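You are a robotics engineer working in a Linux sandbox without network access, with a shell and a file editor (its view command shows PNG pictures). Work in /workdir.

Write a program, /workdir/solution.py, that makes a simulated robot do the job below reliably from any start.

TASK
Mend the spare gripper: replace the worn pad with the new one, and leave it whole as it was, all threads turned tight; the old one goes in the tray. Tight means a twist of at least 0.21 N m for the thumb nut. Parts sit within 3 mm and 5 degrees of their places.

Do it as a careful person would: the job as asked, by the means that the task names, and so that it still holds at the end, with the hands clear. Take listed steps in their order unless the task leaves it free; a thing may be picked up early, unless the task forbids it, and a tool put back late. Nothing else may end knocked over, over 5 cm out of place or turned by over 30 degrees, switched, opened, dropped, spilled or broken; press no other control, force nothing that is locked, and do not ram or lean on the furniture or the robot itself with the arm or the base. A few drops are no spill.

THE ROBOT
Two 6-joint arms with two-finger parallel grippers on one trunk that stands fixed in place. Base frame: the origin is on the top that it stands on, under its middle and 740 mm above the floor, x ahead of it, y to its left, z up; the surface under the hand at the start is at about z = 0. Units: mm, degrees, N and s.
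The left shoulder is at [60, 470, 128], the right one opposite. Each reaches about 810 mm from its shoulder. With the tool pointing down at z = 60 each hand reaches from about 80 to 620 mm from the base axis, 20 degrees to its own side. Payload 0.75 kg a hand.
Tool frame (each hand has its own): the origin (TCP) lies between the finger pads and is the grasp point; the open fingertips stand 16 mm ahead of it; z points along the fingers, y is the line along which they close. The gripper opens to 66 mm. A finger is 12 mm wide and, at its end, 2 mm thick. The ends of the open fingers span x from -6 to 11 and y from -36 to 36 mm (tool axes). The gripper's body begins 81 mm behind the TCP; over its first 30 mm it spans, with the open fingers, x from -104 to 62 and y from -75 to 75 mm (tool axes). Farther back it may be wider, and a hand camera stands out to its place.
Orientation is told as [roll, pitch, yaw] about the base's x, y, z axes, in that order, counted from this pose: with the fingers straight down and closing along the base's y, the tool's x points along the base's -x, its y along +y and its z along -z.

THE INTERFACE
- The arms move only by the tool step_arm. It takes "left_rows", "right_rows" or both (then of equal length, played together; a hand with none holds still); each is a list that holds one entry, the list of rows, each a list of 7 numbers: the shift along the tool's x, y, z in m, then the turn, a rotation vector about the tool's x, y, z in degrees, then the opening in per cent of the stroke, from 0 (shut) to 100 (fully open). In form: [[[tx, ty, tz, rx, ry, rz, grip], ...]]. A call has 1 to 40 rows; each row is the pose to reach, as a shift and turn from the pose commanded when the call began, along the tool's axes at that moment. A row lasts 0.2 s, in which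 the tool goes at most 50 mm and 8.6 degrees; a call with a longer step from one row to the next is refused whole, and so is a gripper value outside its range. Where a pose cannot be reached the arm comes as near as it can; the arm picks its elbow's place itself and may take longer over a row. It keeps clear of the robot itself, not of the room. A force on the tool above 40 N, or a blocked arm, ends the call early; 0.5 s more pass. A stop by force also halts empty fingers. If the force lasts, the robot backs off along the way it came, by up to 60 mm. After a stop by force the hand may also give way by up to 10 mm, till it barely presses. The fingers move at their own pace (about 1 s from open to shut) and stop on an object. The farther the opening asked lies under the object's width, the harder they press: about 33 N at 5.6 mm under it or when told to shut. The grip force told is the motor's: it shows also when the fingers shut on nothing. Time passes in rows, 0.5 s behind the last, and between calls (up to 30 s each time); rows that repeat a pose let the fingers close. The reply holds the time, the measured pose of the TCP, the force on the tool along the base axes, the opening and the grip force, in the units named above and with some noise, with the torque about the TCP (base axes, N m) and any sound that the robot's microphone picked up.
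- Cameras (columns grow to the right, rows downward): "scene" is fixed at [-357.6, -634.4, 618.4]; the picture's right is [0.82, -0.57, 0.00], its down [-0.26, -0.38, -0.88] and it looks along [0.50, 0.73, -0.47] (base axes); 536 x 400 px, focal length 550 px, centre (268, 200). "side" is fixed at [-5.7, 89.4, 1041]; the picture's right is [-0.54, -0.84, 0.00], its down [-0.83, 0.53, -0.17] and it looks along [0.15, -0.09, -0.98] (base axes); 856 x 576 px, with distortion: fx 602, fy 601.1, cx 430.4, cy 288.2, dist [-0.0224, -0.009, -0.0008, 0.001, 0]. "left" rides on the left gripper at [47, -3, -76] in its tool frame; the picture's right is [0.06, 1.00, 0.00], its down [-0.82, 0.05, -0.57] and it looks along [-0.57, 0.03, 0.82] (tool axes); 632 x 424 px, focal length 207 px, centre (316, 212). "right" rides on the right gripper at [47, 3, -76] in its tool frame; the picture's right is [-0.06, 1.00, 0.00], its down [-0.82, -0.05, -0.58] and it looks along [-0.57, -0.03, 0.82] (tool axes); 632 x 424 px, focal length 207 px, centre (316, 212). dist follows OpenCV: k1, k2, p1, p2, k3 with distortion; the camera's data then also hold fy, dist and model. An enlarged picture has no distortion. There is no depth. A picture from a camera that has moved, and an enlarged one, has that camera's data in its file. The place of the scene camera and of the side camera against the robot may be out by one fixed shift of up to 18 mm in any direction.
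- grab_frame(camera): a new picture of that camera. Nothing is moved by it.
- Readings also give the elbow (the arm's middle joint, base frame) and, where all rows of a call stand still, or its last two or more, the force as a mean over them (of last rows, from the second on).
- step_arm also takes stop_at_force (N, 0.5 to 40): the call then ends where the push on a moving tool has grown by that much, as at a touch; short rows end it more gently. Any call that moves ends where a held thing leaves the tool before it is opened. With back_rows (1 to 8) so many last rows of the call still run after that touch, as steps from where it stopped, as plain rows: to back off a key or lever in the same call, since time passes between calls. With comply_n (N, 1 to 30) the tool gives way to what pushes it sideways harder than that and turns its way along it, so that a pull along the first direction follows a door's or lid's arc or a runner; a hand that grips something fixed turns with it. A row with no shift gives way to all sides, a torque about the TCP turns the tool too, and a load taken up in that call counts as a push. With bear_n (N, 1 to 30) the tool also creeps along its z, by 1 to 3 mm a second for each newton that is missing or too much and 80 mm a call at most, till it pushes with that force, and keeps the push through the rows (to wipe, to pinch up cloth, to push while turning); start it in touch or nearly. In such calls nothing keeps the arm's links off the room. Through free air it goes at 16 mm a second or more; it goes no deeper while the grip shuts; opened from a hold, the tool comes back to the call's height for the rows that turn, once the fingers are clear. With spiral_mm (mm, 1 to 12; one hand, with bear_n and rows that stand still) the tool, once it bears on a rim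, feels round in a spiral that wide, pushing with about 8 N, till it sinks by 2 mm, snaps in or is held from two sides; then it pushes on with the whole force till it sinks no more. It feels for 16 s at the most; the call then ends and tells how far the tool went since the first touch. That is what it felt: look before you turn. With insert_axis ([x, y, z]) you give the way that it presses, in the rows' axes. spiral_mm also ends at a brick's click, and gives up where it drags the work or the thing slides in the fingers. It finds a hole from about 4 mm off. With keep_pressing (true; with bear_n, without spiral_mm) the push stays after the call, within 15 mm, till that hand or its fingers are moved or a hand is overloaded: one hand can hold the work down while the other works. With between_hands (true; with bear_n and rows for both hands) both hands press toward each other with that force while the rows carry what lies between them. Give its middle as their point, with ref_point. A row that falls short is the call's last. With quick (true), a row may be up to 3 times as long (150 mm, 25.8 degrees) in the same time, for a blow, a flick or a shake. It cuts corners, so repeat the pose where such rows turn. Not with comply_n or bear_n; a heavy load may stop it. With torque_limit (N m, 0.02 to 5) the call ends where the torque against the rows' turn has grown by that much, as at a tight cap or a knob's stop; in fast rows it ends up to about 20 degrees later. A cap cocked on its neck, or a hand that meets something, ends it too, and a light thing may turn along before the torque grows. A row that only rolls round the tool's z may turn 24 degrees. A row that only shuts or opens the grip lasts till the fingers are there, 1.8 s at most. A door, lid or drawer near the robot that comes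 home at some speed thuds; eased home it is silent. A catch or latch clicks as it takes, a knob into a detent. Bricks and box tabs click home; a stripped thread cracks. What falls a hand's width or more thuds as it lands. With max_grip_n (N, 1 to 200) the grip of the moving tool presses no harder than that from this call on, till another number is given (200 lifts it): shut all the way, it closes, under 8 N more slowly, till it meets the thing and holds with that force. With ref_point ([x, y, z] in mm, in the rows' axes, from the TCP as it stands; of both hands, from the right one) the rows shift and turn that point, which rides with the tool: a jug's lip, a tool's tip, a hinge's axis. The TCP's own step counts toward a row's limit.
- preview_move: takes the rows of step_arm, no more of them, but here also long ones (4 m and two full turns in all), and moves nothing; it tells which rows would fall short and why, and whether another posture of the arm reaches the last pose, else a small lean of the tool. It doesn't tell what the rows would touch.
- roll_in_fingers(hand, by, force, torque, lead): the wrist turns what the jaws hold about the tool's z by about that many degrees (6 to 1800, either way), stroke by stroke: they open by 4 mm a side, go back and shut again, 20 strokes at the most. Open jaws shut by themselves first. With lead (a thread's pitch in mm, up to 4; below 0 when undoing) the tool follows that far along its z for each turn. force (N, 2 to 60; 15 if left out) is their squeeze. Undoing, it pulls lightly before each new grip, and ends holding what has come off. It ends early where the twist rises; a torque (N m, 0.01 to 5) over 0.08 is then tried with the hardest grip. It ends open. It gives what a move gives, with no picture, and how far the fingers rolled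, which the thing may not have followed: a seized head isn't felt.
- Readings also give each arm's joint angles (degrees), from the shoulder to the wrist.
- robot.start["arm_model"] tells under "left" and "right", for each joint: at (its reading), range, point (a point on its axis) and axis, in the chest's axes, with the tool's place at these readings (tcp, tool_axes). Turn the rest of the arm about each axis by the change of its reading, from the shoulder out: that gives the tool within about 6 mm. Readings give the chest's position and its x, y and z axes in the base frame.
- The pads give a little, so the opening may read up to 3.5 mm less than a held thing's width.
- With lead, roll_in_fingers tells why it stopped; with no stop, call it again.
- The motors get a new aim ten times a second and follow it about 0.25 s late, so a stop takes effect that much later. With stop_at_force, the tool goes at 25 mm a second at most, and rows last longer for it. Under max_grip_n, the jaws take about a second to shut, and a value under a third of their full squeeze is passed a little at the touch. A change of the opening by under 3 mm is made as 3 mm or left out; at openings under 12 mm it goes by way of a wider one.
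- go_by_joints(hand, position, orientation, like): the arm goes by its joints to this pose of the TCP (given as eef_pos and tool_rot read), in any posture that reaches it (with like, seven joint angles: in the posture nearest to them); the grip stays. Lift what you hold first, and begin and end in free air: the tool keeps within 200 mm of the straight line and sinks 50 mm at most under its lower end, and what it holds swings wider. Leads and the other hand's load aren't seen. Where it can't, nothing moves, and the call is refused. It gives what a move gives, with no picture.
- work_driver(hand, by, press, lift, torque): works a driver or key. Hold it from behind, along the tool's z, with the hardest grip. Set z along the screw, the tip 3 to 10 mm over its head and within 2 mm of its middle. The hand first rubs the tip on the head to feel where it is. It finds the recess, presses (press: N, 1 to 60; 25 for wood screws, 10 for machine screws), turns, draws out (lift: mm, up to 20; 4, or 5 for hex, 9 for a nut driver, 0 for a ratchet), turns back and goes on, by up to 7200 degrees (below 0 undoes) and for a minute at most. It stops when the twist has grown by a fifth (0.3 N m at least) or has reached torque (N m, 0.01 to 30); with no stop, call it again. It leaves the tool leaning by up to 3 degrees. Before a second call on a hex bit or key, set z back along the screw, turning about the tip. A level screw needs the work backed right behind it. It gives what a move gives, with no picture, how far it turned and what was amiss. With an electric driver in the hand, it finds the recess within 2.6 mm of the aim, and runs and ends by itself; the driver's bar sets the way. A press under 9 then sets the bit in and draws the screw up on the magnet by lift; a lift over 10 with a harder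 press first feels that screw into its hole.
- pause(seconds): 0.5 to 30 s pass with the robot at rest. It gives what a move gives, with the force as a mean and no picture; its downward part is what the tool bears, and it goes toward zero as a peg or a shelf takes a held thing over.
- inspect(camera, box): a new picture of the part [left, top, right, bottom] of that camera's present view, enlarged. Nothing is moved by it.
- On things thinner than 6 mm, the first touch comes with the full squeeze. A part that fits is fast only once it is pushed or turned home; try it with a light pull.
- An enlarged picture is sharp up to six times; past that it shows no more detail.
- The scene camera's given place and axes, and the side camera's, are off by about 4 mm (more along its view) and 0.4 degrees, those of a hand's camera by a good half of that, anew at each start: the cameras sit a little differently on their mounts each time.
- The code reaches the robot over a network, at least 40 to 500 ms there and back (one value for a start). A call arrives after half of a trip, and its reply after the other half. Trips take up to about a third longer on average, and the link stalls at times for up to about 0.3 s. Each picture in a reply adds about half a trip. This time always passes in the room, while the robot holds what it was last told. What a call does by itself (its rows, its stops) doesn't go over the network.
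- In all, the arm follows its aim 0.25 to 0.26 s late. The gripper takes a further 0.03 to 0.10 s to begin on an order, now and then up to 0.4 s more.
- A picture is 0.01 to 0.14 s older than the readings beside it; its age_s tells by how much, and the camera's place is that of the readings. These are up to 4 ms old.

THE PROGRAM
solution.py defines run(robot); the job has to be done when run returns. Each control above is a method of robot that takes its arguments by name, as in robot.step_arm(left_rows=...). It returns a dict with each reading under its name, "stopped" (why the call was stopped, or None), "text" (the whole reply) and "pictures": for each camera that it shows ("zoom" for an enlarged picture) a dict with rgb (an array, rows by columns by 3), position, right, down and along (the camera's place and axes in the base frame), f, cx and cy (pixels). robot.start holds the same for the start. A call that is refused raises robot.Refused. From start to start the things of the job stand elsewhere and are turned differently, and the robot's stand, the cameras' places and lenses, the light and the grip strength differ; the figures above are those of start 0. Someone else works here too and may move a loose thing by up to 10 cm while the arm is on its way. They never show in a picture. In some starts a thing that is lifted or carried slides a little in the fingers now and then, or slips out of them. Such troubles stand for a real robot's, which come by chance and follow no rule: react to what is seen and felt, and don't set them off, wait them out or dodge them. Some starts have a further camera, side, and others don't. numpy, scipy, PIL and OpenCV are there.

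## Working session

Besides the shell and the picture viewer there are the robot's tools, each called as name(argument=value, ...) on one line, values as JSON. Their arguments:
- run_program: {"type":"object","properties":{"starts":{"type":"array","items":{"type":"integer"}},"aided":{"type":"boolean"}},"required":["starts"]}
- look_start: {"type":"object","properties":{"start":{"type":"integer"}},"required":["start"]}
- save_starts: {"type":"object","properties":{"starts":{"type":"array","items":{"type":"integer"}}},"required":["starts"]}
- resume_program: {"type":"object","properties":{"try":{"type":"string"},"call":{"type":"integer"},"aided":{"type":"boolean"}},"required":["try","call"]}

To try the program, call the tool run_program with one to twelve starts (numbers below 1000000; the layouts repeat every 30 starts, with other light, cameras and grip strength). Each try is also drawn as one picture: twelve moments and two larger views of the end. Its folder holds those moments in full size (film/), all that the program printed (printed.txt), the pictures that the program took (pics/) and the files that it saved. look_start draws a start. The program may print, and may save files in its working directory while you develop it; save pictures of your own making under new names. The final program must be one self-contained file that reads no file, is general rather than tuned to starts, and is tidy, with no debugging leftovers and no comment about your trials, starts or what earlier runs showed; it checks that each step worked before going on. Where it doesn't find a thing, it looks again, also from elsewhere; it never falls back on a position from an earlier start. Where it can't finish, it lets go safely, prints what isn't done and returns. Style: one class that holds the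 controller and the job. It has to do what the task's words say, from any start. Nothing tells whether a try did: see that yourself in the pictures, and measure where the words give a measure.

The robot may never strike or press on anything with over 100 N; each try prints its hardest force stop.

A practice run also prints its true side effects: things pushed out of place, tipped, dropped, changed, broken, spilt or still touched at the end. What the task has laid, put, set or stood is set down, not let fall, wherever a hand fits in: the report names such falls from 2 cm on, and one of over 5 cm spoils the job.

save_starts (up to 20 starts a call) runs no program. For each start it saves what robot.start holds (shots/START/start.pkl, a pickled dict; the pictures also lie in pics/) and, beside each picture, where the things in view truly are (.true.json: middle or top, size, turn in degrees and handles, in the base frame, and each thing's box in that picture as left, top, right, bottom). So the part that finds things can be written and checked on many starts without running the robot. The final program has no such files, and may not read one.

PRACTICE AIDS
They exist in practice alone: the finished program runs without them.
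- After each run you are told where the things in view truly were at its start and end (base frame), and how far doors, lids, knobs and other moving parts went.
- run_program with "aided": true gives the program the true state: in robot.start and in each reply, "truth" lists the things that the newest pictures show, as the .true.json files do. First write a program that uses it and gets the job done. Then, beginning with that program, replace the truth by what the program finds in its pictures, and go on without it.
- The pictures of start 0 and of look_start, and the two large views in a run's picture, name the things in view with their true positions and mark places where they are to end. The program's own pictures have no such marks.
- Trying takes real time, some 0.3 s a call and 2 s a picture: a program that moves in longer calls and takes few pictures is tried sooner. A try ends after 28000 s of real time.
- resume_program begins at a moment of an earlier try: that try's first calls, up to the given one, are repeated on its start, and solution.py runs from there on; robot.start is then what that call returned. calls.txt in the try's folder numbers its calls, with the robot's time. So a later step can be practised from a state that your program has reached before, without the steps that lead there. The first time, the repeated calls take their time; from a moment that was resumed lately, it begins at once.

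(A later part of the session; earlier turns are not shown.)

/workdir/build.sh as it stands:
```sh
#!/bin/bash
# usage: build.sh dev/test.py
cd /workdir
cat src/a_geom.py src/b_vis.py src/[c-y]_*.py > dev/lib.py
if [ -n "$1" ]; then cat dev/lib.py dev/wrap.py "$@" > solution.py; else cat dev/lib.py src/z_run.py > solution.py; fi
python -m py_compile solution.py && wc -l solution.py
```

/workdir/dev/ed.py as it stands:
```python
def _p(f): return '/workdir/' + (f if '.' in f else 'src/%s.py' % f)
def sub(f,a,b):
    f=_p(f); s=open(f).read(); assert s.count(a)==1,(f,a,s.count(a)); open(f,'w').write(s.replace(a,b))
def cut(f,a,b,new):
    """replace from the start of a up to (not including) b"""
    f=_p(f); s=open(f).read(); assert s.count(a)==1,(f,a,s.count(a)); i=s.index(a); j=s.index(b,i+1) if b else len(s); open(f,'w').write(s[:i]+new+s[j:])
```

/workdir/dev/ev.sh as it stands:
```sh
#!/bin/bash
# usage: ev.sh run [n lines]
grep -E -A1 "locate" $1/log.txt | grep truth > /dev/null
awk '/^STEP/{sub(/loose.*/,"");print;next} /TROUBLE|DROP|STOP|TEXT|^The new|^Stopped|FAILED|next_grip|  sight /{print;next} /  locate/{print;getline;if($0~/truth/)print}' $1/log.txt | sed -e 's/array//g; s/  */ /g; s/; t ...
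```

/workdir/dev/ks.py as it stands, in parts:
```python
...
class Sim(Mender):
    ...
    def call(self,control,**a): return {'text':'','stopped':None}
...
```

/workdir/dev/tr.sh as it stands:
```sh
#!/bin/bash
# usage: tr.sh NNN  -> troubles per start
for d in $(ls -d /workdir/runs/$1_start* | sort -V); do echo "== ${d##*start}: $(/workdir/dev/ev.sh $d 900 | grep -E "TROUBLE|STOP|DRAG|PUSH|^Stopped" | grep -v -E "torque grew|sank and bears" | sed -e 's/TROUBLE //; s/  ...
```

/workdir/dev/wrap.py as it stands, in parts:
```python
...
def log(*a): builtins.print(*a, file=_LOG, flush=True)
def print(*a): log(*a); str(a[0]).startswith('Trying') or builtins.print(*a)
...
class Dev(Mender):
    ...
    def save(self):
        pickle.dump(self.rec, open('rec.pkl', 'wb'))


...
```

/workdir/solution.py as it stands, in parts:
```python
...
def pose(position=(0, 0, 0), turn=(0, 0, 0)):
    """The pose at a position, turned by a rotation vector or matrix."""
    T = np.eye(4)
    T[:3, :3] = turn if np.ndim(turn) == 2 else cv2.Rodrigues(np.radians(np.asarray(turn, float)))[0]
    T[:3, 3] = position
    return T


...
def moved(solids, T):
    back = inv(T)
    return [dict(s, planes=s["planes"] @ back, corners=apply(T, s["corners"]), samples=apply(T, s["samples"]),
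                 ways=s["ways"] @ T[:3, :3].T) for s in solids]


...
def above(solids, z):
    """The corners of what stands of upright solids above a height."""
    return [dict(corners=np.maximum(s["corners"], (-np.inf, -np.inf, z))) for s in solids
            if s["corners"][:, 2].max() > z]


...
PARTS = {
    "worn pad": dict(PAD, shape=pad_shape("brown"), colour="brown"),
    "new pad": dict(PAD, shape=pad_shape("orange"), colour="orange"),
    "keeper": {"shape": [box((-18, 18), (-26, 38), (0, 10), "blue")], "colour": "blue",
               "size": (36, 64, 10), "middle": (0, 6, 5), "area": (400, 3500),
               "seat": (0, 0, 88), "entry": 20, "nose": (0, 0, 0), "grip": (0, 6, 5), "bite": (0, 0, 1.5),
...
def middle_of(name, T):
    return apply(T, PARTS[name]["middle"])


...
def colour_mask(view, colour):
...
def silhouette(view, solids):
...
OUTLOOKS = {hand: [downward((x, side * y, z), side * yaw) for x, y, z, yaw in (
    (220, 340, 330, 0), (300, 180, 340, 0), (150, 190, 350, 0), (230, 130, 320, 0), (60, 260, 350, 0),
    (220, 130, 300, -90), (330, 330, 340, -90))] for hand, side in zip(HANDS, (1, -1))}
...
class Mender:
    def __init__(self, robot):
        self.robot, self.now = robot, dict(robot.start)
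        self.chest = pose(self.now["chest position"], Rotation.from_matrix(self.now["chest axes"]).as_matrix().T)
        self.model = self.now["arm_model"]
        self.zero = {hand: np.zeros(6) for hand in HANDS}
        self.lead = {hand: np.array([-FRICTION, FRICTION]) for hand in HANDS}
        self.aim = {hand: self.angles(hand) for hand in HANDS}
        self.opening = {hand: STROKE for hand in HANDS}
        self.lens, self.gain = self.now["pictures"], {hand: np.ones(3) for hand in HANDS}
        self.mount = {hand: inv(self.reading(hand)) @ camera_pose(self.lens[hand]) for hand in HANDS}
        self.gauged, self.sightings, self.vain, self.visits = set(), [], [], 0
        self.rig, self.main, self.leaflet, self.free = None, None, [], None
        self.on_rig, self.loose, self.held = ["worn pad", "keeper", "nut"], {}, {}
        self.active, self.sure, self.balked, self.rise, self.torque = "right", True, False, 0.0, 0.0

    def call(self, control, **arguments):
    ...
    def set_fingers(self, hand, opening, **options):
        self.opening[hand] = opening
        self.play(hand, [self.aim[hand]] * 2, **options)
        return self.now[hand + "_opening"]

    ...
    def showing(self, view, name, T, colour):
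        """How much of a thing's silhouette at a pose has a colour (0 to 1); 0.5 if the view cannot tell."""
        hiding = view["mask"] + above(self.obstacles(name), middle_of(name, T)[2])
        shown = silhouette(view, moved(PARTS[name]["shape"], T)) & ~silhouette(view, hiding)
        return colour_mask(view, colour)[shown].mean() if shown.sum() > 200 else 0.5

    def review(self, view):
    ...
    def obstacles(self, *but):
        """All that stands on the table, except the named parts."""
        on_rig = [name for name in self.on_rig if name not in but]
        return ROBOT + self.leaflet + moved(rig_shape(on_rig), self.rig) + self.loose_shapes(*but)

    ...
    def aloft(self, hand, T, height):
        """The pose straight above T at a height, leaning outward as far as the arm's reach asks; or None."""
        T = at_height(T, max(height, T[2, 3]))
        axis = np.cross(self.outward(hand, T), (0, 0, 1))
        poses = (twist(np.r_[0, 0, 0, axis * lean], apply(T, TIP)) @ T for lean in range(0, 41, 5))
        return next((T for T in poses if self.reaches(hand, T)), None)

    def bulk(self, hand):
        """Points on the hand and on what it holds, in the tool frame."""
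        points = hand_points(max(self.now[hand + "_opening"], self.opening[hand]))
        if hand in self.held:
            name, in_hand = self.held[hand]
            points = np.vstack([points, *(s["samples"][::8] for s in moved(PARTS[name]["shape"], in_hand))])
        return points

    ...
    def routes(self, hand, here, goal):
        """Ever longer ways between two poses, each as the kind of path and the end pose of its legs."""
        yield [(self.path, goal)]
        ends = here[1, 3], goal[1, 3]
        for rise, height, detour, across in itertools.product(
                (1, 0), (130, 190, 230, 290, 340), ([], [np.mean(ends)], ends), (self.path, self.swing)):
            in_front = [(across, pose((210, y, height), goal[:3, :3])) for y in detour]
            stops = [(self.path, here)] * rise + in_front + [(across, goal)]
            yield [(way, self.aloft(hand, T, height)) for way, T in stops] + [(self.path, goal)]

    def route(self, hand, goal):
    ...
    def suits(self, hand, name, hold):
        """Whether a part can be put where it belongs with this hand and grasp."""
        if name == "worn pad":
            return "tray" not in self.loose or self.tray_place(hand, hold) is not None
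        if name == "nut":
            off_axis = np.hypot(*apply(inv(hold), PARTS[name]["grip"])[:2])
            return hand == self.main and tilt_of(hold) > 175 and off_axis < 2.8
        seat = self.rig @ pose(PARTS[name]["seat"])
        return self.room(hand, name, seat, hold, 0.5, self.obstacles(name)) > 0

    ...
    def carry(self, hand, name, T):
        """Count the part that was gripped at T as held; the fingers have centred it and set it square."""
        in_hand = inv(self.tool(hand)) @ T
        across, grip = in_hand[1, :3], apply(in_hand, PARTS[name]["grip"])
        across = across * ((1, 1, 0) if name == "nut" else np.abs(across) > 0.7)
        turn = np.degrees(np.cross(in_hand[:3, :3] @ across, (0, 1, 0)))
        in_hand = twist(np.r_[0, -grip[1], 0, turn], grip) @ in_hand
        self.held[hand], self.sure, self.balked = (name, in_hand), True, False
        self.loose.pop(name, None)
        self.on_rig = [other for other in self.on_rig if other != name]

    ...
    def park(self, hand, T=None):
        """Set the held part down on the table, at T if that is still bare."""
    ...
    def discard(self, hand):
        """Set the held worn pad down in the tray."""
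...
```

View /tmp/m.png

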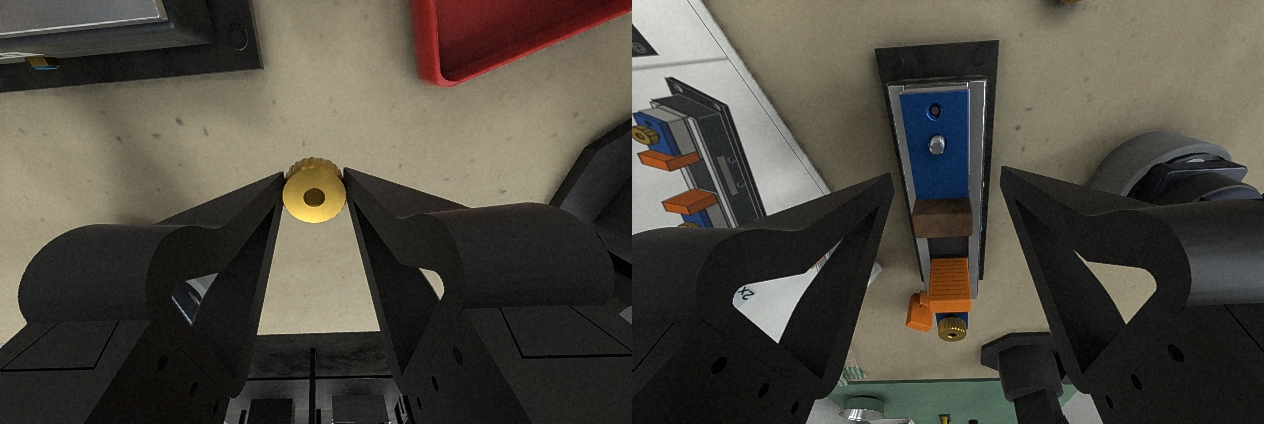

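```bash
cd /workdir/dev && rm -rf src_v6 && cp -r ../src src_v6 && PYTHONPATH=. python - <<'E'
from ed import *
sub('d_see','''        """How much of a thing's silhouette at a pose has a colour (0 to 1); 0.5 if the view cannot tell."""
        hiding = view["mask"] + above(self.obstacles(name), middle_of(name, T)[2])
        shown = silhouette(view, moved(PARTS[name]["shape"], T)) & ~silhouette(view, hiding)
        return colour_mask(view, colour)[shown].mean() if shown.sum() > 200 else 0.5
''','''        """How much of the core of a thing's silhouette at a pose has a colour (0 to 1); 0.5 if the view cannot tell."""
        hiding = view["mask"] + above(self.obstacles(name), middle_of(name, T)[2])
        shown = silhouette(view, moved(PARTS[name]["shape"], T)) & ~silhouette(view, hiding)
        core = cv2.erode(shown.astype(np.uint8), np.ones((9, 9), np.uint8), borderValue=0) > 0
        return colour_mask(view, colour)[core].mean() if core.sum() > 60 else 0.5
''')
sub('e_plan','''        ends = here[1, 3], goal[1, 3]
        for rise, height, detour, across in itertools.product(
                (1, 0), (130, 190, 230, 290, 340), ([], [np.mean(ends)], ends), (self.path, self.swing)):
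            in_front = [(across, pose((210, y, height), goal[:3, :3])) for y in detour]
            stops = [(self.path, here)] * rise + in_front + [(across, goal)]
            yield [(way, self.aloft(hand, T, height)) for way, T in stops] + [(self.path, goal)]
''','''        first, last, aside = here[1, 3], goal[1, 3], 0.75 * OUTLOOKS[hand][0][1, 3]
        # A detour passes well in front of the trunk, at some y and with the tool turned as at one of the ends.
        short = [], [((first + last) / 2, goal)], [(first, goal), (last, goal)]
        long = [(first, here), (last, goal)], [(aside, here)], [(aside, here), (aside, goal)]
        for detours, rise, height in itertools.product((short, long), (1, 0), (130, 190, 230, 290, 340)):
            for detour, across in itertools.product(detours, (self.path, self.swing)):
                in_front = [(across, pose((210, y, height), T[:3, :3])) for y, T in detour]
                stops = [(self.path, here)] * rise + in_front + [(across, goal)]
                yield [(way, self.aloft(hand, T, height)) for way, T in stops] + [(self.path, goal)]
''')
sub('f_job','''self.held[hand], self.sure, self.balked = (name, in_hand), True, False''','''self.held[hand], self.sure, self.balked, self.setbacks = (name, in_hand), True, False, 0''')
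sub('f_job','''            if name == "worn pad":
                self.discard(hand)
            elif not''','''            if self.setbacks % 4 == 3:      # this grasp keeps failing, so the part is put down and taken afresh
                self.park(hand)
            elif name == "worn pad":
                self.discard(hand)
            elif not''')
sub('f_job','''        if hand in self.held:
            self.set_fingers(hand, 0)
        elif self.opening''','''        if hand in self.held:
            self.setbacks += 1
            self.set_fingers(hand, 0)
        elif self.opening''')
sub('c_arm','''        self.active, self.sure, self.balked, self.rise, self.torque = "right", True, False, 0.0, 0.0
''','''        self.active, self.sure, self.balked, self.setbacks = "right", True, False, 0
        self.rise, self.torque = 0.0, 0.0
''')
E
cd .. && ./build.sh && awk 'length>120' solution.py; python dev/r1.py | sed -n 5,12p; grep -v '^OK' /tmp/ks_b.txt | cut -c1-330; wc -l /tmp/ks_b.txt
```

```text
1860 solution.py
90 -45 [220.  -80.1 137.4] [  0.   70.7 -70.7] suits True post [ 57.2  -4.1 124.8  51.3  29.4 -72. ] route True
-90 -45 [220.  -63.9 137.4] [  0.  -70.7 -70.7] suits False post None route False
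90 -30 [220.  -76.6 139.1] [  0.   50.  -86.6] suits True post [ 61.4  -0.3 113.1  20.8  42.3 -41.1] route True
-90 -30 [220.  -67.4 139.1] [  0.  -50.  -86.6] suits True post [ 72.3  36.9  56.9  -9.6 114.6 160.5] route True
90 30 [220.  -62.1 136. ] [ -0.  -50.  -86.6] suits True post [ 72.5  38.4  54.9  -9.6 115.3 -19.5] route True
-90 30 [220.  -81.9 136. ] [ -0.   50.  -86.6] suits True post [ 61.   -0.9 114.5  21.5  41.6 137.9] route True
90 45 [220.  -59.6 133.1] [ -0.  -70.7 -70.7] suits False post None route False
-90 45 [220.  -84.4 133.1] [ -0.   70.7 -70.7] suits True post [ 56.8  -4.3 126.   53.2  29.  105.7] route True
63 /tmp/ks_b.txt
```

```bash
cd /workdir/dev && PYTHONPATH=. python - <<'E'
from ed import *
sub('f_job','''self.sure, self.balked, self.setbacks = (name''','''self.sure, self.balked, self.tries = (name''')
sub('f_job','''            if self.setbacks % 4 == 3:      # this grasp keeps failing, so the part is put down and taken afresh
''','''            self.tries += 1
            if self.tries % 4 == 0:     # after three failures with one grasp, the part is put down and taken afresh
''')
sub('f_job','''            self.setbacks += 1
''','')
sub('c_arm','self.balked, self.setbacks =','self.balked, self.tries =')
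E
cd .. && ./build.sh && grep -c "does not go down" runs/*/log.txt | grep -v ':0'; grep -l "does not go down" runs/*/printed.txt | tr '\n' ' '; echo; grep -c "sank and bears\|spiral" runs/0[45]*/log.txt | grep -v ':0' | wc -l; ls runs/0[45]*/log.txt | wc -l
```

```text
1860 solution.py
runs/020_start3/log.txt:2
runs/021_start25/log.txt:2
runs/025_start1/log.txt:2
runs/026_start41/log.txt:2
runs/040_start103/log.txt:2
runs/042_start121/log.txt:2
runs/051_start235/printed.txt runs/051_start238/printed.txt runs/051_start242/printed.txt runs/051_start243/printed.txt runs/053_start248/printed.txt runs/054_start263/printed.txt 
19
79
```

```bash
cd /workdir && cat > dev/full2.py <<'E'
class Dev2(Dev):
    def peek(self, hand, tag):
        name, in_hand = self.held[hand]
        self.call('grab_frame', camera=hand)
        L = [t for t in self.now.get('truth') or [] if t['name'] == 'finger pad']
        nm = {'nut': 'thumb nut', 'keeper': 'pad keeper'}.get(name, name)
        P = [t for t in self.now.get('truth') or [] if t['name'] == nm and 'centre' in t]
        N = [t for t in self.now.get('truth') or [] if t['name'] == 'thumb nut' and t['centre'][2] > 100]
        self.__dict__.setdefault('anchor', None)
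        if L: self.anchor = np.array(L[0]['centre']) - (0, 108.5, 0)
        if P:
            p = min(P, key=lambda t: t['centre'][1])
            log('  PEEK', tag, hand, name, 'true', np.array(p['centre']), 'off', None if self.anchor is None else np.array(p['centre']) - self.anchor, p['yaw'], p['tilt'], 'F', self.now[hand + '_wrist_force'])
    def line_up(self, hand):
        g = super().line_up(hand)
        if self.held[hand][0] == 'new pad': self.peek(hand, 'lined')
        return g
    def sink(self, hand, floor, force):
        super().sink(hand, floor, force)
        if force == 8 and self.held[hand][0] == 'new pad': self.peek(hand, 'sunk')
    def send(self, hand, rows, aim, **kw):
        r = super().send(hand, rows, aim, **kw)
        if 'spiral_mm' in kw: self.peek(hand, 'spiral')
        return r
def run(robot):
    m = Dev2(robot)
    try: m.run()
    except TooLong: print('Stopped: too long')
    finally: m.save()
E
./build.sh dev/full2.py
```

```text
2026 solution.py
```

run_program(starts=[262,235,238,242,243,248,263,272], aided=true)

```text
start 262: the program ran to its end; ended at 552 s after 321 calls; force stops 0; side effects: none; picture: runs/056_start262/film.png
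truly, at the start (base frame, mm): finger pad middle [220.0, 74.0, 88.0], turned 90.0 degrees; pad keeper middle [220.0, 112.0, 93.0], turned 90.0 degrees; new pad middle [275.0, 224.0, 26.0], turned -124.0 degrees; pad keeper middle [220.0, -72.0, 93.0], turned -90.0 degrees; thumb nut middle [220.0, 118.0, 107.0], turned -90.0 degrees; thumb nut middle [220.0, -78.0, 107.0], turned -90.0 degrees; worn pad middle [220.0, -34.0, 88.0], turned -90.0 degrees; scrap tray top [223.0, -275.0, 4.0], turned -72.0 degrees; leaflet middle [466.0, -45.0, 133.0], turned -78.0 degrees; tray middle [223.0, -275.0, 15.0], turned -72.0 degrees
truly, at the end (base frame, mm): finger pad middle [220.0, 74.0, 88.0], turned 90.0 degrees; pad keeper middle [220.0, 112.0, 93.0], turned 90.0 degrees; new pad middle [220.0, -35.0, 88.0], turned -90.0 degrees; pad keeper middle [220.0, -72.0, 93.0], turned -90.0 degrees; thumb nut middle [220.0, 118.0, 107.0], turned -90.0 degrees; thumb nut middle [220.0, -78.0, 107.0], turned -57.0 degrees; worn pad middle [229.0, -271.0, 30.0], turned 18.0 degrees; scrap tray top [223.0, -275.0, 4.0], turned -72.0 degrees; tray middle [223.0, -275.0, 15.0], turned -72.0 degrees
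The new pad is in, the nut is tight (0.31 N m) and the worn pad is in the tray.

start 235: the program ran to its end; ended at 575 s after 326 calls; force stops 0; side effects: none; picture: runs/056_start235/film.png
truly, at the start (base frame, mm): finger pad middle [270.0, 24.0, 88.0], turned 90.0 degrees; pad keeper middle [270.0, 62.0, 93.0], turned 90.0 degrees; new pad middle [200.0, 182.0, 26.0], turned 144.0 degrees; pad keeper middle [270.0, -122.0, 93.0], turned -90.0 degrees; thumb nut middle [270.0, 68.0, 107.0], turned -90.0 degrees; thumb nut middle [270.0, -128.0, 107.0], turned -90.0 degrees; worn pad middle [270.0, -84.0, 88.0], turned -90.0 degrees; scrap tray top [190.0, -258.0, 4.0], turned -99.0 degrees; tray middle [190.0, -258.0, 15.0], turned -99.0 degrees; leaflet middle [553.0, -78.0, 133.0], turned -87.0 degrees
truly, at the end (base frame, mm): finger pad middle [270.0, 24.0, 88.0], turned 90.0 degrees; pad keeper middle [270.0, 62.0, 93.0], turned 90.0 degrees; new pad middle [270.0, -84.0, 88.0], turned -90.0 degrees; pad keeper middle [270.0, -122.0, 93.0], turned -90.0 degrees; thumb nut middle [270.0, 68.0, 107.0], turned -90.0 degrees; thumb nut middle [270.0, -128.0, 107.0], turned -63.0 degrees; worn pad middle [196.0, -258.0, 30.0], turned -9.0 degrees; scrap tray top [190.0, -258.0, 4.0], turned -99.0 degrees; tray middle [190.0, -258.0, 15.0], turned -99.0 degrees
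The new pad is in, the nut is tight (0.32 N m) and the worn pad is in the tray.

start 238: the program ran to its end; ended at 593 s after 347 calls; force stops 0; side effects: none; picture: runs/056_start238/film.png
truly, at the start (base frame, mm): finger pad middle [270.0, -26.0, 88.0], turned 90.0 degrees; pad keeper middle [270.0, 12.0, 93.0], turned 90.0 degrees; new pad middle [214.0, 157.0, 26.0], turned -88.0 degrees; pad keeper middle [270.0, -172.0, 93.0], turned -90.0 degrees; thumb nut middle [270.0, 18.0, 107.0], turned -90.0 degrees; thumb nut middle [270.0, -178.0, 107.0], turned -90.0 degrees; worn pad middle [270.0, -134.0, 88.0], turned -90.0 degrees; scrap tray top [240.0, -358.0, 4.0], turned -86.0 degrees; leaflet middle [453.0, -207.0, 133.0], turned -89.0 degrees; tray middle [240.0, -358.0, 15.0], turned -86.0 degrees
truly, at the end (base frame, mm): finger pad middle [270.0, -26.0, 88.0], turned 90.0 degrees; pad keeper middle [270.0, 12.0, 93.0], turned 90.0 degrees; new pad middle [270.0, -135.0, 88.0], turned -90.0 degrees; pad keeper middle [270.0, -172.0, 93.0], turned -90.0 degrees; thumb nut middle [270.0, 18.0, 107.0], turned -90.0 degrees; thumb nut middle [270.0, -178.0, 107.0], turned 137.0 degrees; worn pad middle [244.0, -355.0, 30.0], turned 4.0 degrees; scrap tray top [240.0, -358.0, 4.0], turned -86.0 degrees; tray middle [240.0, -358.0, 15.0], turned -86.0 degrees; leaflet middle [453.0, -207.0, 133.0], turned -89.0 degrees
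The new pad is in, the nut is tight (0.30 N m) and the worn pad is in the tray.

start 242: the program ran to its end; ended at 561 s after 337 calls; force stops 0; side effects: none; picture: runs/056_start242/film.png
truly, at the start (base frame, mm): finger pad middle [270.0, 124.0, 88.0], turned 90.0 degrees; pad keeper middle [270.0, 162.0, 93.0], turned 90.0 degrees; new pad middle [135.0, 52.0, 26.0], turned -46.0 degrees; pad keeper middle [270.0, -22.0, 93.0], turned -90.0 degrees; thumb nut middle [270.0, 168.0, 107.0], turned -90.0 degrees; thumb nut middle [270.0, -28.0, 107.0], turned -90.0 degrees; worn pad middle [270.0, 16.0, 88.0], turned -90.0 degrees; scrap tray top [151.0, -179.0, 4.0], turned -89.0 degrees; leaflet middle [469.0, -28.0, 133.0], turned -91.0 degrees; tray middle [151.0, -179.0, 15.0], turned -89.0 degrees
truly, at the end (base frame, mm): finger pad middle [270.0, 124.0, 88.0], turned 90.0 degrees; pad keeper middle [270.0, 162.0, 93.0], turned 90.0 degrees; new pad middle [270.0, 16.0, 88.0], turned -90.0 degrees; pad keeper middle [270.0, -22.0, 93.0], turned -90.0 degrees; thumb nut middle [270.0, 168.0, 107.0], turned -90.0 degrees; thumb nut middle [270.0, -28.0, 107.0], turned 77.0 degrees; worn pad middle [154.0, -177.0, 30.0], turned 1.0 degrees; scrap tray top [151.0, -179.0, 4.0], turned -89.0 degrees; tray middle [151.0, -179.0, 15.0], turned -89.0 degrees
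The new pad is in, the nut is tight (0.35 N m) and the worn pad is in the tray.

start 243: the program ran to its end; ended at 631 s after 334 calls; force stops 0; side effects: none; picture: runs/056_start243/film.png
truly, at the start (base frame, mm): finger pad middle [270.0, 24.0, 88.0], turned 90.0 degrees; pad keeper middle [270.0, 62.0, 93.0], turned 90.0 degrees; new pad middle [176.0, 156.0, 26.0], turned 47.0 degrees; pad keeper middle [270.0, -122.0, 93.0], turned -90.0 degrees; thumb nut middle [270.0, 68.0, 107.0], turned -90.0 degrees; thumb nut middle [270.0, -128.0, 107.0], turned -90.0 degrees; worn pad middle [270.0, -84.0, 88.0], turned -90.0 degrees; scrap tray top [237.0, -306.0, 4.0], turned -81.0 degrees; leaflet middle [470.0, -114.0, 133.0], turned -93.0 degrees; tray middle [237.0, -306.0, 15.0], turned -81.0 degrees
truly, at the end (base frame, mm): finger pad middle [270.0, 24.0, 88.0], turned 90.0 degrees; pad keeper middle [270.0, 62.0, 93.0], turned 90.0 degrees; new pad middle [270.0, -84.0, 88.0], turned -90.0 degrees; pad keeper middle [270.0, -122.0, 93.0], turned -90.0 degrees; thumb nut middle [270.0, 68.0, 107.0], turned -90.0 degrees; thumb nut middle [270.0, -128.0, 107.0], turned -57.0 degrees; worn pad middle [243.0, -303.0, 30.0], turned 8.0 degrees; scrap tray top [237.0, -306.0, 4.0], turned -81.0 degrees; tray middle [237.0, -306.0, 15.0], turned -81.0 degrees; leaflet middle [470.0, -114.0, 133.0], turned -93.0 degrees
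The new pad is in, the nut is tight (0.35 N m) and the worn pad is in the tray.

start 248: the program ran to its end; ended at 676 s after 336 calls; force stops 0; side effects: none; picture: runs/056_start248/film.png
truly, at the start (base frame, mm): finger pad middle [170.0, 74.0, 88.0], turned 90.0 degrees; pad keeper middle [170.0, 112.0, 93.0], turned 90.0 degrees; new pad middle [16.0, 321.0, 26.0], turned 97.0 degrees; pad keeper middle [170.0, -72.0, 93.0], turned -90.0 degrees; thumb nut middle [170.0, 118.0, 107.0], turned -90.0 degrees; thumb nut middle [170.0, -78.0, 107.0], turned -90.0 degrees; worn pad middle [170.0, -34.0, 88.0], turned -90.0 degrees; scrap tray top [56.0, -265.0, 4.0], turned -102.0 degrees; leaflet middle [451.0, -55.0, 133.0], turned -93.0 degrees; tray middle [56.0, -265.0, 15.0], turned -102.0 degrees; work gloves middle [502.0, 459.0, 13.0], turned -102.0 degrees
truly, at the end (base frame, mm): finger pad middle [170.0, 74.0, 88.0], turned 90.0 degrees; pad keeper middle [170.0, 112.0, 93.0], turned 90.0 degrees; new pad middle [170.0, -35.0, 88.0], turned -90.0 degrees; pad keeper middle [170.0, -72.0, 93.0], turned -90.0 degrees; thumb nut middle [170.0, 118.0, 107.0], turned -90.0 degrees; thumb nut middle [170.0, -78.0, 107.0], turned -44.0 degrees; worn pad middle [65.0, -266.0, 30.0], turned -13.0 degrees; scrap tray top [56.0, -265.0, 4.0], turned -102.0 degrees; tray middle [56.0, -265.0, 15.0], turned -102.0 degrees; leaflet middle [451.0, -55.0, 133.0], turned -93.0 degrees; work gloves middle [502.0, 459.0, 13.0], turned -102.0 degrees
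The new pad is in, the nut is tight (0.31 N m) and the worn pad is in the tray.

start 263: the program ran to its end; ended at 546 s after 313 calls; force stops 0; side effects: none; picture: runs/056_start263/film.png
truly, at the start (base frame, mm): finger pad middle [220.0, 74.0, 88.0], turned 90.0 degrees; pad keeper middle [220.0, 112.0, 93.0], turned 90.0 degrees; new pad middle [254.0, 256.0, 26.0], turned 156.0 degrees; pad keeper middle [220.0, -72.0, 93.0], turned -90.0 degrees; thumb nut middle [220.0, 118.0, 107.0], turned -90.0 degrees; thumb nut middle [220.0, -78.0, 107.0], turned -90.0 degrees; worn pad middle [220.0, -34.0, 88.0], turned -90.0 degrees; scrap tray top [256.0, -242.0, 4.0], turned -112.0 degrees; leaflet middle [493.0, -7.0, 133.0], turned -105.0 degrees; tray middle [256.0, -242.0, 15.0], turned -112.0 degrees; work gloves middle [552.0, 459.0, 13.0], turned -102.0 degrees
truly, at the end (base frame, mm): finger pad middle [220.0, 74.0, 88.0], turned 90.0 degrees; pad keeper middle [220.0, 112.0, 93.0], turned 90.0 degrees; new pad middle [220.0, -34.0, 88.0], turned -90.0 degrees; pad keeper middle [220.0, -72.0, 93.0], turned -90.0 degrees; thumb nut middle [220.0, 118.0, 107.0], turned -90.0 degrees; thumb nut middle [220.0, -78.0, 107.0], turned -51.0 degrees; worn pad middle [258.0, -244.0, 30.0], turned -22.0 degrees; scrap tray top [256.0, -242.0, 4.0], turned -112.0 degrees; tray middle [256.0, -242.0, 15.0], turned -112.0 degrees
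The new pad is in, the nut is tight (0.32 N m) and the worn pad is in the tray.

start 272: the program ran to its end; ended at 538 s after 336 calls; force stops 0; side effects: none; picture: runs/056_start272/film.png
truly, at the start (base frame, mm): finger pad middle [270.0, 124.0, 88.0], turned 90.0 degrees; pad keeper middle [270.0, 162.0, 93.0], turned 90.0 degrees; new pad middle [135.0, 52.0, 26.0], turned -46.0 degrees; pad keeper middle [270.0, -22.0, 93.0], turned -90.0 degrees; thumb nut middle [270.0, 168.0, 107.0], turned -90.0 degrees; thumb nut middle [270.0, -28.0, 107.0], turned -90.0 degrees; worn pad middle [270.0, 16.0, 88.0], turned -90.0 degrees; scrap tray top [151.0, -179.0, 4.0], turned -89.0 degrees; leaflet middle [469.0, -28.0, 133.0], turned -91.0 degrees; tray middle [151.0, -179.0, 15.0], turned -89.0 degrees
truly, at the end (base frame, mm): finger pad middle [270.0, 124.0, 88.0], turned 90.0 degrees; pad keeper middle [270.0, 162.0, 93.0], turned 90.0 degrees; new pad middle [270.0, 16.0, 88.0], turned -90.0 degrees; pad keeper middle [270.0, -22.0, 93.0], turned -90.0 degrees; thumb nut middle [270.0, 168.0, 107.0], turned -90.0 degrees; thumb nut middle [270.0, -28.0, 107.0], turned 28.0 degrees; worn pad middle [153.0, -177.0, 30.0], turned 2.0 degrees; scrap tray top [151.0, -179.0, 4.0], turned -89.0 degrees; tray middle [151.0, -179.0, 15.0], turned -89.0 degrees
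The new pad is in, the nut is tight (0.33 N m) and the worn pad is in the tray.
```

```bash
cd /workdir && dev/tr.sh 056; for d in runs/056_start*; do echo "== $d"; grep -B2 -A9 "PEEK lined" $d/log.txt | grep -E "PEEK|settle|sink|TEXT|STOP|lower" | cut -c1-190; done; grep -v '^OK' /tmp/ks_b.txt | cut -c1-330; wc -l /tmp/ks_b.txt
```

```text
== 235:  
== 238: 253 fingers did not close on the nut; 
== 242:  
== 243:  
== 248:  
== 262:  
== 263:  
== 272:  
== runs/056_start235
  settle 5 [ 0.37  0.13 -0.59 -0.01  0.02  0.31]
  PEEK lined left new pad true [269. -85. 118.] off [-1.  -0.5 30. ] -90.0 0 F [2.1, -4.7, 0.0]
  sink 18 [ 0.57 -2.43 -4.42  0.2   0.1  -0.03] over floor 4.2 F [-1.5, 4.8, 7.3]
  PEEK sunk left new pad true [270. -87. 114.] off [ 0.  -2.5 26. ] -91.0 0 F [-1.5, 4.8, 7.3]
  STOP 178 stopped in row 5 (left hand): it sank and bears again, or is held from two sides; the commanded pose is now the measured one [-0.3, 0.8, -1.1]
  PEEK spiral left new pad true [270. -84.  88.] off [0.  0.5 0. ] -90.0 2 F [-0.3, 0.8, -1.1]
  sink 1 [ 0.1 -0.2 -0.1 -0.   0.  -0. ] over floor 10.2 F [0.1, 2.0, 9.9]
  lower 2 [-0.12 -0.46 -0.19 -0.21  0.02 -0.02] F [0.1, 2.0, 9.9] None
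== runs/056_start238
  settle 8 [ 0.28 -0.43  0.   -0.19  0.02  0.32]
  PEEK lined left new pad true [ 270. -134.  118.] off [ 0.   0.5 30. ] -90.0 1 F [-2.1, 2.5, -2.0]
  sink 14 [ 0.3  -1.04 -8.9   0.61  0.03 -0.03] over floor -0.7 F [-1.5, 3.2, -0.8]
  PEEK sunk left new pad true [ 270. -135.  109.] off [ 0.  -0.5 21. ] -90.0 1 F [-1.5, 3.2, -0.8]
  sink 17 [-0.09 -0.18 -3.86  0.22  0.16  0.02] over floor 10.4 F [-1.0, 9.2, 8.3]
  lower 18 [-0.23  0.48 -0.39  0.07  0.14 -0.04] F [-1.0, 9.2, 8.3] None
== runs/056_start242
  settle 8 [-0.11 -0.45  3.33  0.2  -0.17 -0.29]
  PEEK lined right new pad true [270.  17. 114.] off [ 0.   1.5 26. ] -90.0 0 F [-1.3, -1.0, 0.4]
  sink 11 [  0.71  -0.42 -11.33  -1.39   0.51  -0.02] over floor -6.8 F [-2.8, -4.6, -1.3]
  PEEK sunk right new pad true [270.  16. 103.] off [ 0.   0.5 15. ] -90.0 2 F [-2.8, -4.6, -1.3]
  sink 6 [ 0.31  0.1   0.1   0.   -0.    0.  ] over floor 10.2 F [-0.7, -2.9, 7.4]
  lower 7 [-0.94  0.47 -0.17  0.3  -0.2   0.09] F [-0.7, -2.9, 7.4] None
== runs/056_start243
  settle 2 [-0.27  0.31  1.36 -0.27 -0.03  0.19]
  PEEK lined left new pad true [270. -85. 117.] off [ 0.  -0.5 29. ] -90.0 1 F [0.2, -0.1, -1.9]
  sink 12 [-0.12 -0.69 -7.08  0.5   0.21  0.07] over floor -0.3 F [0.3, 0.2, 1.9]
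  PEEK sunk left new pad true [270. -85. 109.] off [ 0.  -0.5 21. ] -90.0 1 F [0.3, 0.2, 1.9]
  sink 15 [ 0.57 -0.26 -1.62  0.2   0.1  -0.03] over floor 10.4 F [-1.9, 5.3, 8.4]
  lower 16 [-0.33  0.64 -0.41 -0.36 -0.42  0.12] F [-1.9, 5.3, 8.4] None
== runs/056_start248
  settle 8 [ 0.18 -0.39 -1.32 -0.11 -0.17  0.17]
  PEEK lined left new pad true [170. -34. 119.] off [ 0.   0.5 31. ] -90.0 1 F [-0.1, 0.2, -2.2]
  sink 13 [-0.01 -0.64 -9.94  0.91  0.26 -0.02] over floor -0.5 F [0.9, -0.1, 0.4]
  PEEK sunk left new pad true [170. -35. 108.] off [ 0.  -0.5 20. ] -90.0 2 F [0.9, -0.1, 0.4]
  sink 11 [-0.14 -0.41 -1.24  0.21  0.09 -0.09] over floor 10.5 F [-0.8, 3.1, 7.3]
  lower 12 [ 0.35  0.73 -0.45 -0.27  0.11  0.07] F [-0.8, 3.1, 7.3] None
== runs/056_start262
  settle 8 [-0.21  0.24 -0.07 -0.17  0.12 -0.23]
  PEEK lined left new pad true [220. -34. 117.] off [ 0.   0.5 29. ] -90.0 0 F [1.0, -2.6, 0.1]
  sink 14 [-0.51 -0.23 -9.79  0.79  0.32 -0.01] over floor -1.6 F [0.4, 1.3, -0.1]
  PEEK sunk left new pad true [220. -34. 108.] off [ 0.   0.5 20. ] -90.0 1 F [0.4, 1.3, -0.1]
  sink 15 [ 0.29 -0.5  -2.03  0.3   0.   -0.09] over floor 10.6 F [-1.6, 3.3, 8.5]
  lower 16 [ 0.02  0.91 -0.6  -0.38  0.01  0.3 ] F [-1.6, 3.3, 8.5] None
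== runs/056_start263
  settle 8 [ 0.21 -1.66  4.42 -0.02 -0.03 -0.25]
  PEEK lined left new pad true [220. -33. 113.] off [ 0.   1.5 25. ] -90.0 0 F [0.7, -0.5, -0.8]
  sink 7 [-0.17 -1.06 -4.33  0.11  0.09 -0.03] over floor -0.7 F [0.3, -1.7, 1.0]
  PEEK sunk left new pad true [220. -34. 109.] off [ 0.   0.5 21. ] -90.0 0 F [0.3, -1.7, 1.0]
  sink 10 [ 0.19 -0.25 -2.6   0.2  -0.01 -0.01] over floor 10.6 F [-1.0, 3.1, 7.4]
  lower 11 [-0.3  -0.09 -0.62 -0.64 -0.01  0.28] F [-1.0, 3.1, 7.4] None
== runs/056_start272
  settle 3 [-0.32  0.2  -1.07  0.31 -0.04 -0.1 ]
  PEEK lined right new pad true [270.  17. 119.] off [ 0.   1.5 31. ] -90.0 1 F [-0.5, -1.1, -0.6]
  sink 12 [ -0.51  -0.52 -11.19  -1.09   0.51   0.05] over floor -2.3 F [-1.3, -3.0, -1.8]
  PEEK sunk right new pad true [270.  16. 107.] off [ 0.   0.5 19. ] -90.0 2 F [-1.3, -3.0, -1.8]
  sink 10 [ 0.2  -0.03 -0.02 -0.1   0.    0.01] over floor 10.7 F [-1.8, -4.1, 7.2]
  lower 11 [-0.6   0.84 -0.7   0.6  -0.27  0.21] F [-1.8, -4.1, 7.2] None
BAD  437 keeper at [352. -33.   0.] rest (0, 0, 0) rig [274. -28.] 47s | push keeper; FAIL the keeper lies where neither hand can take it; 7x the keeper lies where neither hand can take it.
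TRO  456 new pad at [151. 255.   0.] rest (0, 90, 0) rig [170. -75.] 23s | grip new pad left tilt 45; set new pad [80. 80. 25.]; grip new pad right tilt 0; 1x the left hand has no clear way to [84. 84. 96.].
162 /tmp/ks_b.txt
```

```bash
cd /workdir && diff dev/final_v3.py dev/final_v4.py; for s in 42 200 222; do d=$(ls -d runs/*_start$s | tail -1); n=${d:5:3}; echo $n; cat runs/${n}_start*/printed.txt | grep Trying | sort | uniq -c; done
```

```text
847c847
<     def sight_rig(self, hand, doubt=1.0):
---
>     def sight_rig(self, hand):
850c850
<         for doubt in (doubt, 4.0):
---
>         for doubt, least in ((1, 0.6), (4, 0.6), (1, 0.5)):
853c853
<             if share > 0.6:
---
>             if share > least:
856c856
<                 if share > 0.6:
---
>                 if share > least:
1751,1753c1751,1754
<             rig, view = self.visit_rig(hand, place)
<             if self.at_seat(view, rig, name):
<                 return
---
>             with suppress(Trouble):
>                 rig, view = self.visit_rig(hand, place)
>                 if self.at_seat(view, rig, name):
>                     return
029
      1 Trying again: the fingers did not close on the keeper.
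      2 Trying again: the keeper has slipped out of the fingers.
      2 Trying again: the nut has slipped out of the fingers.
044
      3 Trying again: the keeper has slipped out of the fingers.
      1 Trying again: the nut has not taken the thread.
      2 Trying again: the nut has slipped out of the fingers.
049
      1 Trying again: something is in the way of the worn pad.
      1 Trying again: the keeper has slipped out of the fingers.
      1 Trying again: the new pad has slipped out of the fingers.
      1 Trying again: the nut has not taken the thread.
      2 Trying again: the nut has slipped out of the fingers.
      2 Trying again: the spare gripper is not to be seen.
```

```bash
cd /workdir && for d in runs/020_start3 runs/025_start1 runs/026_start41 runs/040_start103 runs/042_start121; do echo "== $d"; grep -B12 -A8 -m1 "TROUBLE.*does not go down" $d/log.txt | grep -E "settle|sink|TEXT|STOP|lower|TROUBLE|held" | cut -c1-250; done
```

```text
== runs/020_start3
  held True new pad [ 0.43 -1.28 40.84] tool z in part [-0.03 -0.32 -0.95] open 39.0
  settle 8 [ 0.5   0.2   0.3  -0.12  0.04  0.1 ]
  sink 11 [ 0.66 -1.04 -0.87 -0.2  -0.1   0.05] over floor 6.9 F [-1.4, 2.8, 3.0]
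  STOP 169 stopped in row 5 (left hand): it sank and bears again, or is held from two sides; the commanded pose is now the measured one [0.9, -1.2, 1.8]
  sink 1 [ 0.1 -0.1 -0.2 -0.  -0.   0. ] over floor 12.7 F [-0.1, 2.5, 11.4]
  lower 2 [-0.06 -0.13 -2.68  0.58  0.36  0.1 ] F [-0.1, 2.5, 11.4] None
TROUBLE 171 the new pad does not go down to its seat
STEP [] held {'left': 'new pad'} loose {'nut': [142.0, -201.0, 0.0], 'keeper': [76.0, -240.0, 0.0], 'worn pad': [234.0, -315.0, 2.0], 'tray': [236.0, -307.0, 2.0]} binned True
== runs/025_start1
  held True keeper [-0.09  5.65  4.05] tool z in part [ 0.    0.03 -1.  ] open 35.3
  settle 3 [ 0.12 -0.19 -1.01 -0.08 -0.16  0.16]
  sink 11 [  0.36   0.46 -10.17  -0.89   0.52   0.01] over floor -1.2 F [0.3, 0.4, 0.8]
  sink 6 [ 0.2   0.33 -0.    0.1  -0.   -0.  ] over floor 13.1 F [-1.7, -3.5, 7.5]
  lower 7 [-0.49 -1.28 -3.09 -0.47  0.35 -0.3 ] F [-1.7, -3.5, 7.5] None
TROUBLE 298 the keeper does not go down to its seat
STEP ['new pad'] held {'right': 'keeper'} loose {'nut': [1.0, -354.0, 20.0], 'worn pad': [284.0, -298.0, 3.0], 'tray': [287.0, -288.0, 4.0]} binned True
== runs/026_start41
  held True new pad [ 0.12  1.29 30.93] tool z in part [-0.  0. -1.] open 39.0
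STEP [] held {'left': 'new pad'} loose {'nut': [220.0, -160.0, 0.0], 'keeper': [180.0, -226.0, 0.0], 'worn pad': [327.0, -235.0, 7.0], 'tray': [329.0, -235.0, 2.0]} binned True
  held True new pad [ 0.12  1.31 30.79] tool z in part [ 0.  0. -1.] open 39.0
  settle 8 [ -1.39   1.65 -10.64   0.64   0.42   0.06]
  sink 20 [  2.11  -3.98 -15.54   0.4    0.21   0.04] over floor 2.9 F [2.3, -2.2, 8.0]
TROUBLE 169 the new pad does not go down to its seat
STEP [] held {'left': 'new pad'} loose {'nut': [220.0, -160.0, 0.0], 'keeper': [180.0, -226.0, 0.0], 'worn pad': [327.0, -235.0, 7.0], 'tray': [329.0, -235.0, 2.0]} binned True
== runs/040_start103
  held True new pad [-0.05  0.88 31.44] tool z in part [-0. -0. -1.] open 38.9
  settle 8 [-0.79 -1.73 -2.25 -0.43  0.22  0.09]
  sink 14 [-0.2  -0.69 -6.9  -0.7   0.4   0.  ] over floor 3.5 F [-1.2, -2.9, 1.3]
  STOP 341 stopped in row 5 (right hand): it sank and bears again, or is held from two sides; the commanded pose is now the measured one [-0.8, -1.8, -0.7]
  sink 13 [-0.13  0.14 -1.8  -0.2   0.1  -0.  ] over floor 15.5 F [-1.4, -1.8, 8.1]
  lower 14 [-0.42 -0.13 -5.51 -0.33  0.02 -0.07] F [-1.4, -1.8, 8.1] None
TROUBLE 355 the new pad does not go down to its seat
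STEP [] held {'right': 'new pad'} loose {'nut': [140.0, -120.0, 0.0], 'worn pad': [235.0, -203.0, 1.0], 'tray': [236.0, -202.0, 1.0], 'keeper': [116.0, -21.0, -0.0]} binned True
== runs/042_start121
STEP [] held {'right': 'new pad'} loose {'nut': [138.0, -179.0, 19.0], 'keeper': [154.0, -260.0, 0.0], 'worn pad': [284.0, -288.0, 5.0], 'tray': [286.0, -288.0, 1.0]} binned True
  held True new pad [-0.    0.28 32.24] tool z in part [-0.  0. -1.] open 38.9
  settle 6 [ 0.43  0.11  0.54 -0.31  0.16 -0.15]
  sink 11 [ 0.84  0.38 -9.03 -0.8   0.22 -0.  ] over floor -1.4 F [0.6, 1.2, 0.8]
  sink 0 [0. 0. 0. 0. 0. 0.] over floor 18.4 F [-1.0, -2.4, 11.6]
  lower 1 [-0.51  0.38 -8.37 -0.3   0.26 -0.12] F [-1.0, -2.4, 11.6] None
TROUBLE 287 the new pad does not go down to its seat
STEP [] held {'right': 'new pad'} loose {'nut': [138.0, -179.0, 19.0], 'keeper': [154.0, -260.0, 0.0], 'worn pad': [284.0, -288.0, 5.0], 'tray': [286.0, -288.0, 1.0]} binned True
```

```bash
cd /workdir && python - <<'E'
import re
for d in ('051_start235','051_start238','051_start242','051_start243','053_start248','054_start263'):
    L=[l.split() for l in open(f'runs/{d}/calls.txt') if l[0].isdigit()]
    L=[(int(l[0]),float(l[1]),l[3]) for l in L]
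    # runs of >= 12 step_arm calls followed by a long one
    out=[]
    for i in range(12,len(L)-4):
        if L[i][2]=='step_arm' and all(L[j][2]=='step_arm' and L[j][1]-L[j-1][1]<1.6 for j in range(i-6,i)) and L[i][1]-L[i-1][1]>3.5:
            j=i
            while L[j][2]=='step_arm': j-=1
            out.append(f"look {L[j][0]} -> call {L[i][0]} {L[i][1]-L[i-1][1]:.1f}s then "+' '.join(f"{L[k][1]-L[k-1][1]:.1f}{L[k][2][0]}" for k in range(i+1,i+7)))
    print(d); print('  '+'\n  '.join(out))
E
head -3 runs/054_start263/calls.txt
```

```text
051_start235
  look 154 -> call 177 9.0s then 1.0s 0.2p 3.3s 1.4s 0.1g 0.4i
  look 278 -> call 289 5.7s then 1.3s 0.8s 1.7s 2.2s 6.4s 2.6s
051_start238
  look 142 -> call 169 16.8s then 1.1s 0.1p 3.4s 1.0s 0.2g 0.6i
  look 190 -> call 220 17.3s then 1.0s 0.1p 3.3s 1.0s 0.2g 0.7i
  look 339 -> call 352 6.9s then 1.2s 0.9s 1.2s 2.3s 6.4s 2.8s
051_start242
  look 288 -> call 307 5.7s then 1.3s 0.9s 1.2s 2.3s 6.2s 2.5s
  look 315 -> call 331 6.8s then 1.3s 3.2s 1.4s 6.1s 1.2s 3.2s
051_start243
  look 149 -> call 176 17.1s then 1.2s 0.3p 3.4s 1.4s 0.3g 0.9i
  look 317 -> call 331 5.8s then 1.4s 1.0s 1.4s 2.5s 6.5s 3.0s
053_start248
  look 356 -> call 372 6.2s then 1.3s 0.9s 1.3s 2.4s 6.5s 2.1s
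054_start263
  look 352 -> call 364 5.8s then 1.3s 0.9s 1.3s 2.3s 6.4s 2.3s
1 2.2 s step_arm
2 2.4 s grab_frame
3 5.4 s step_arm
```

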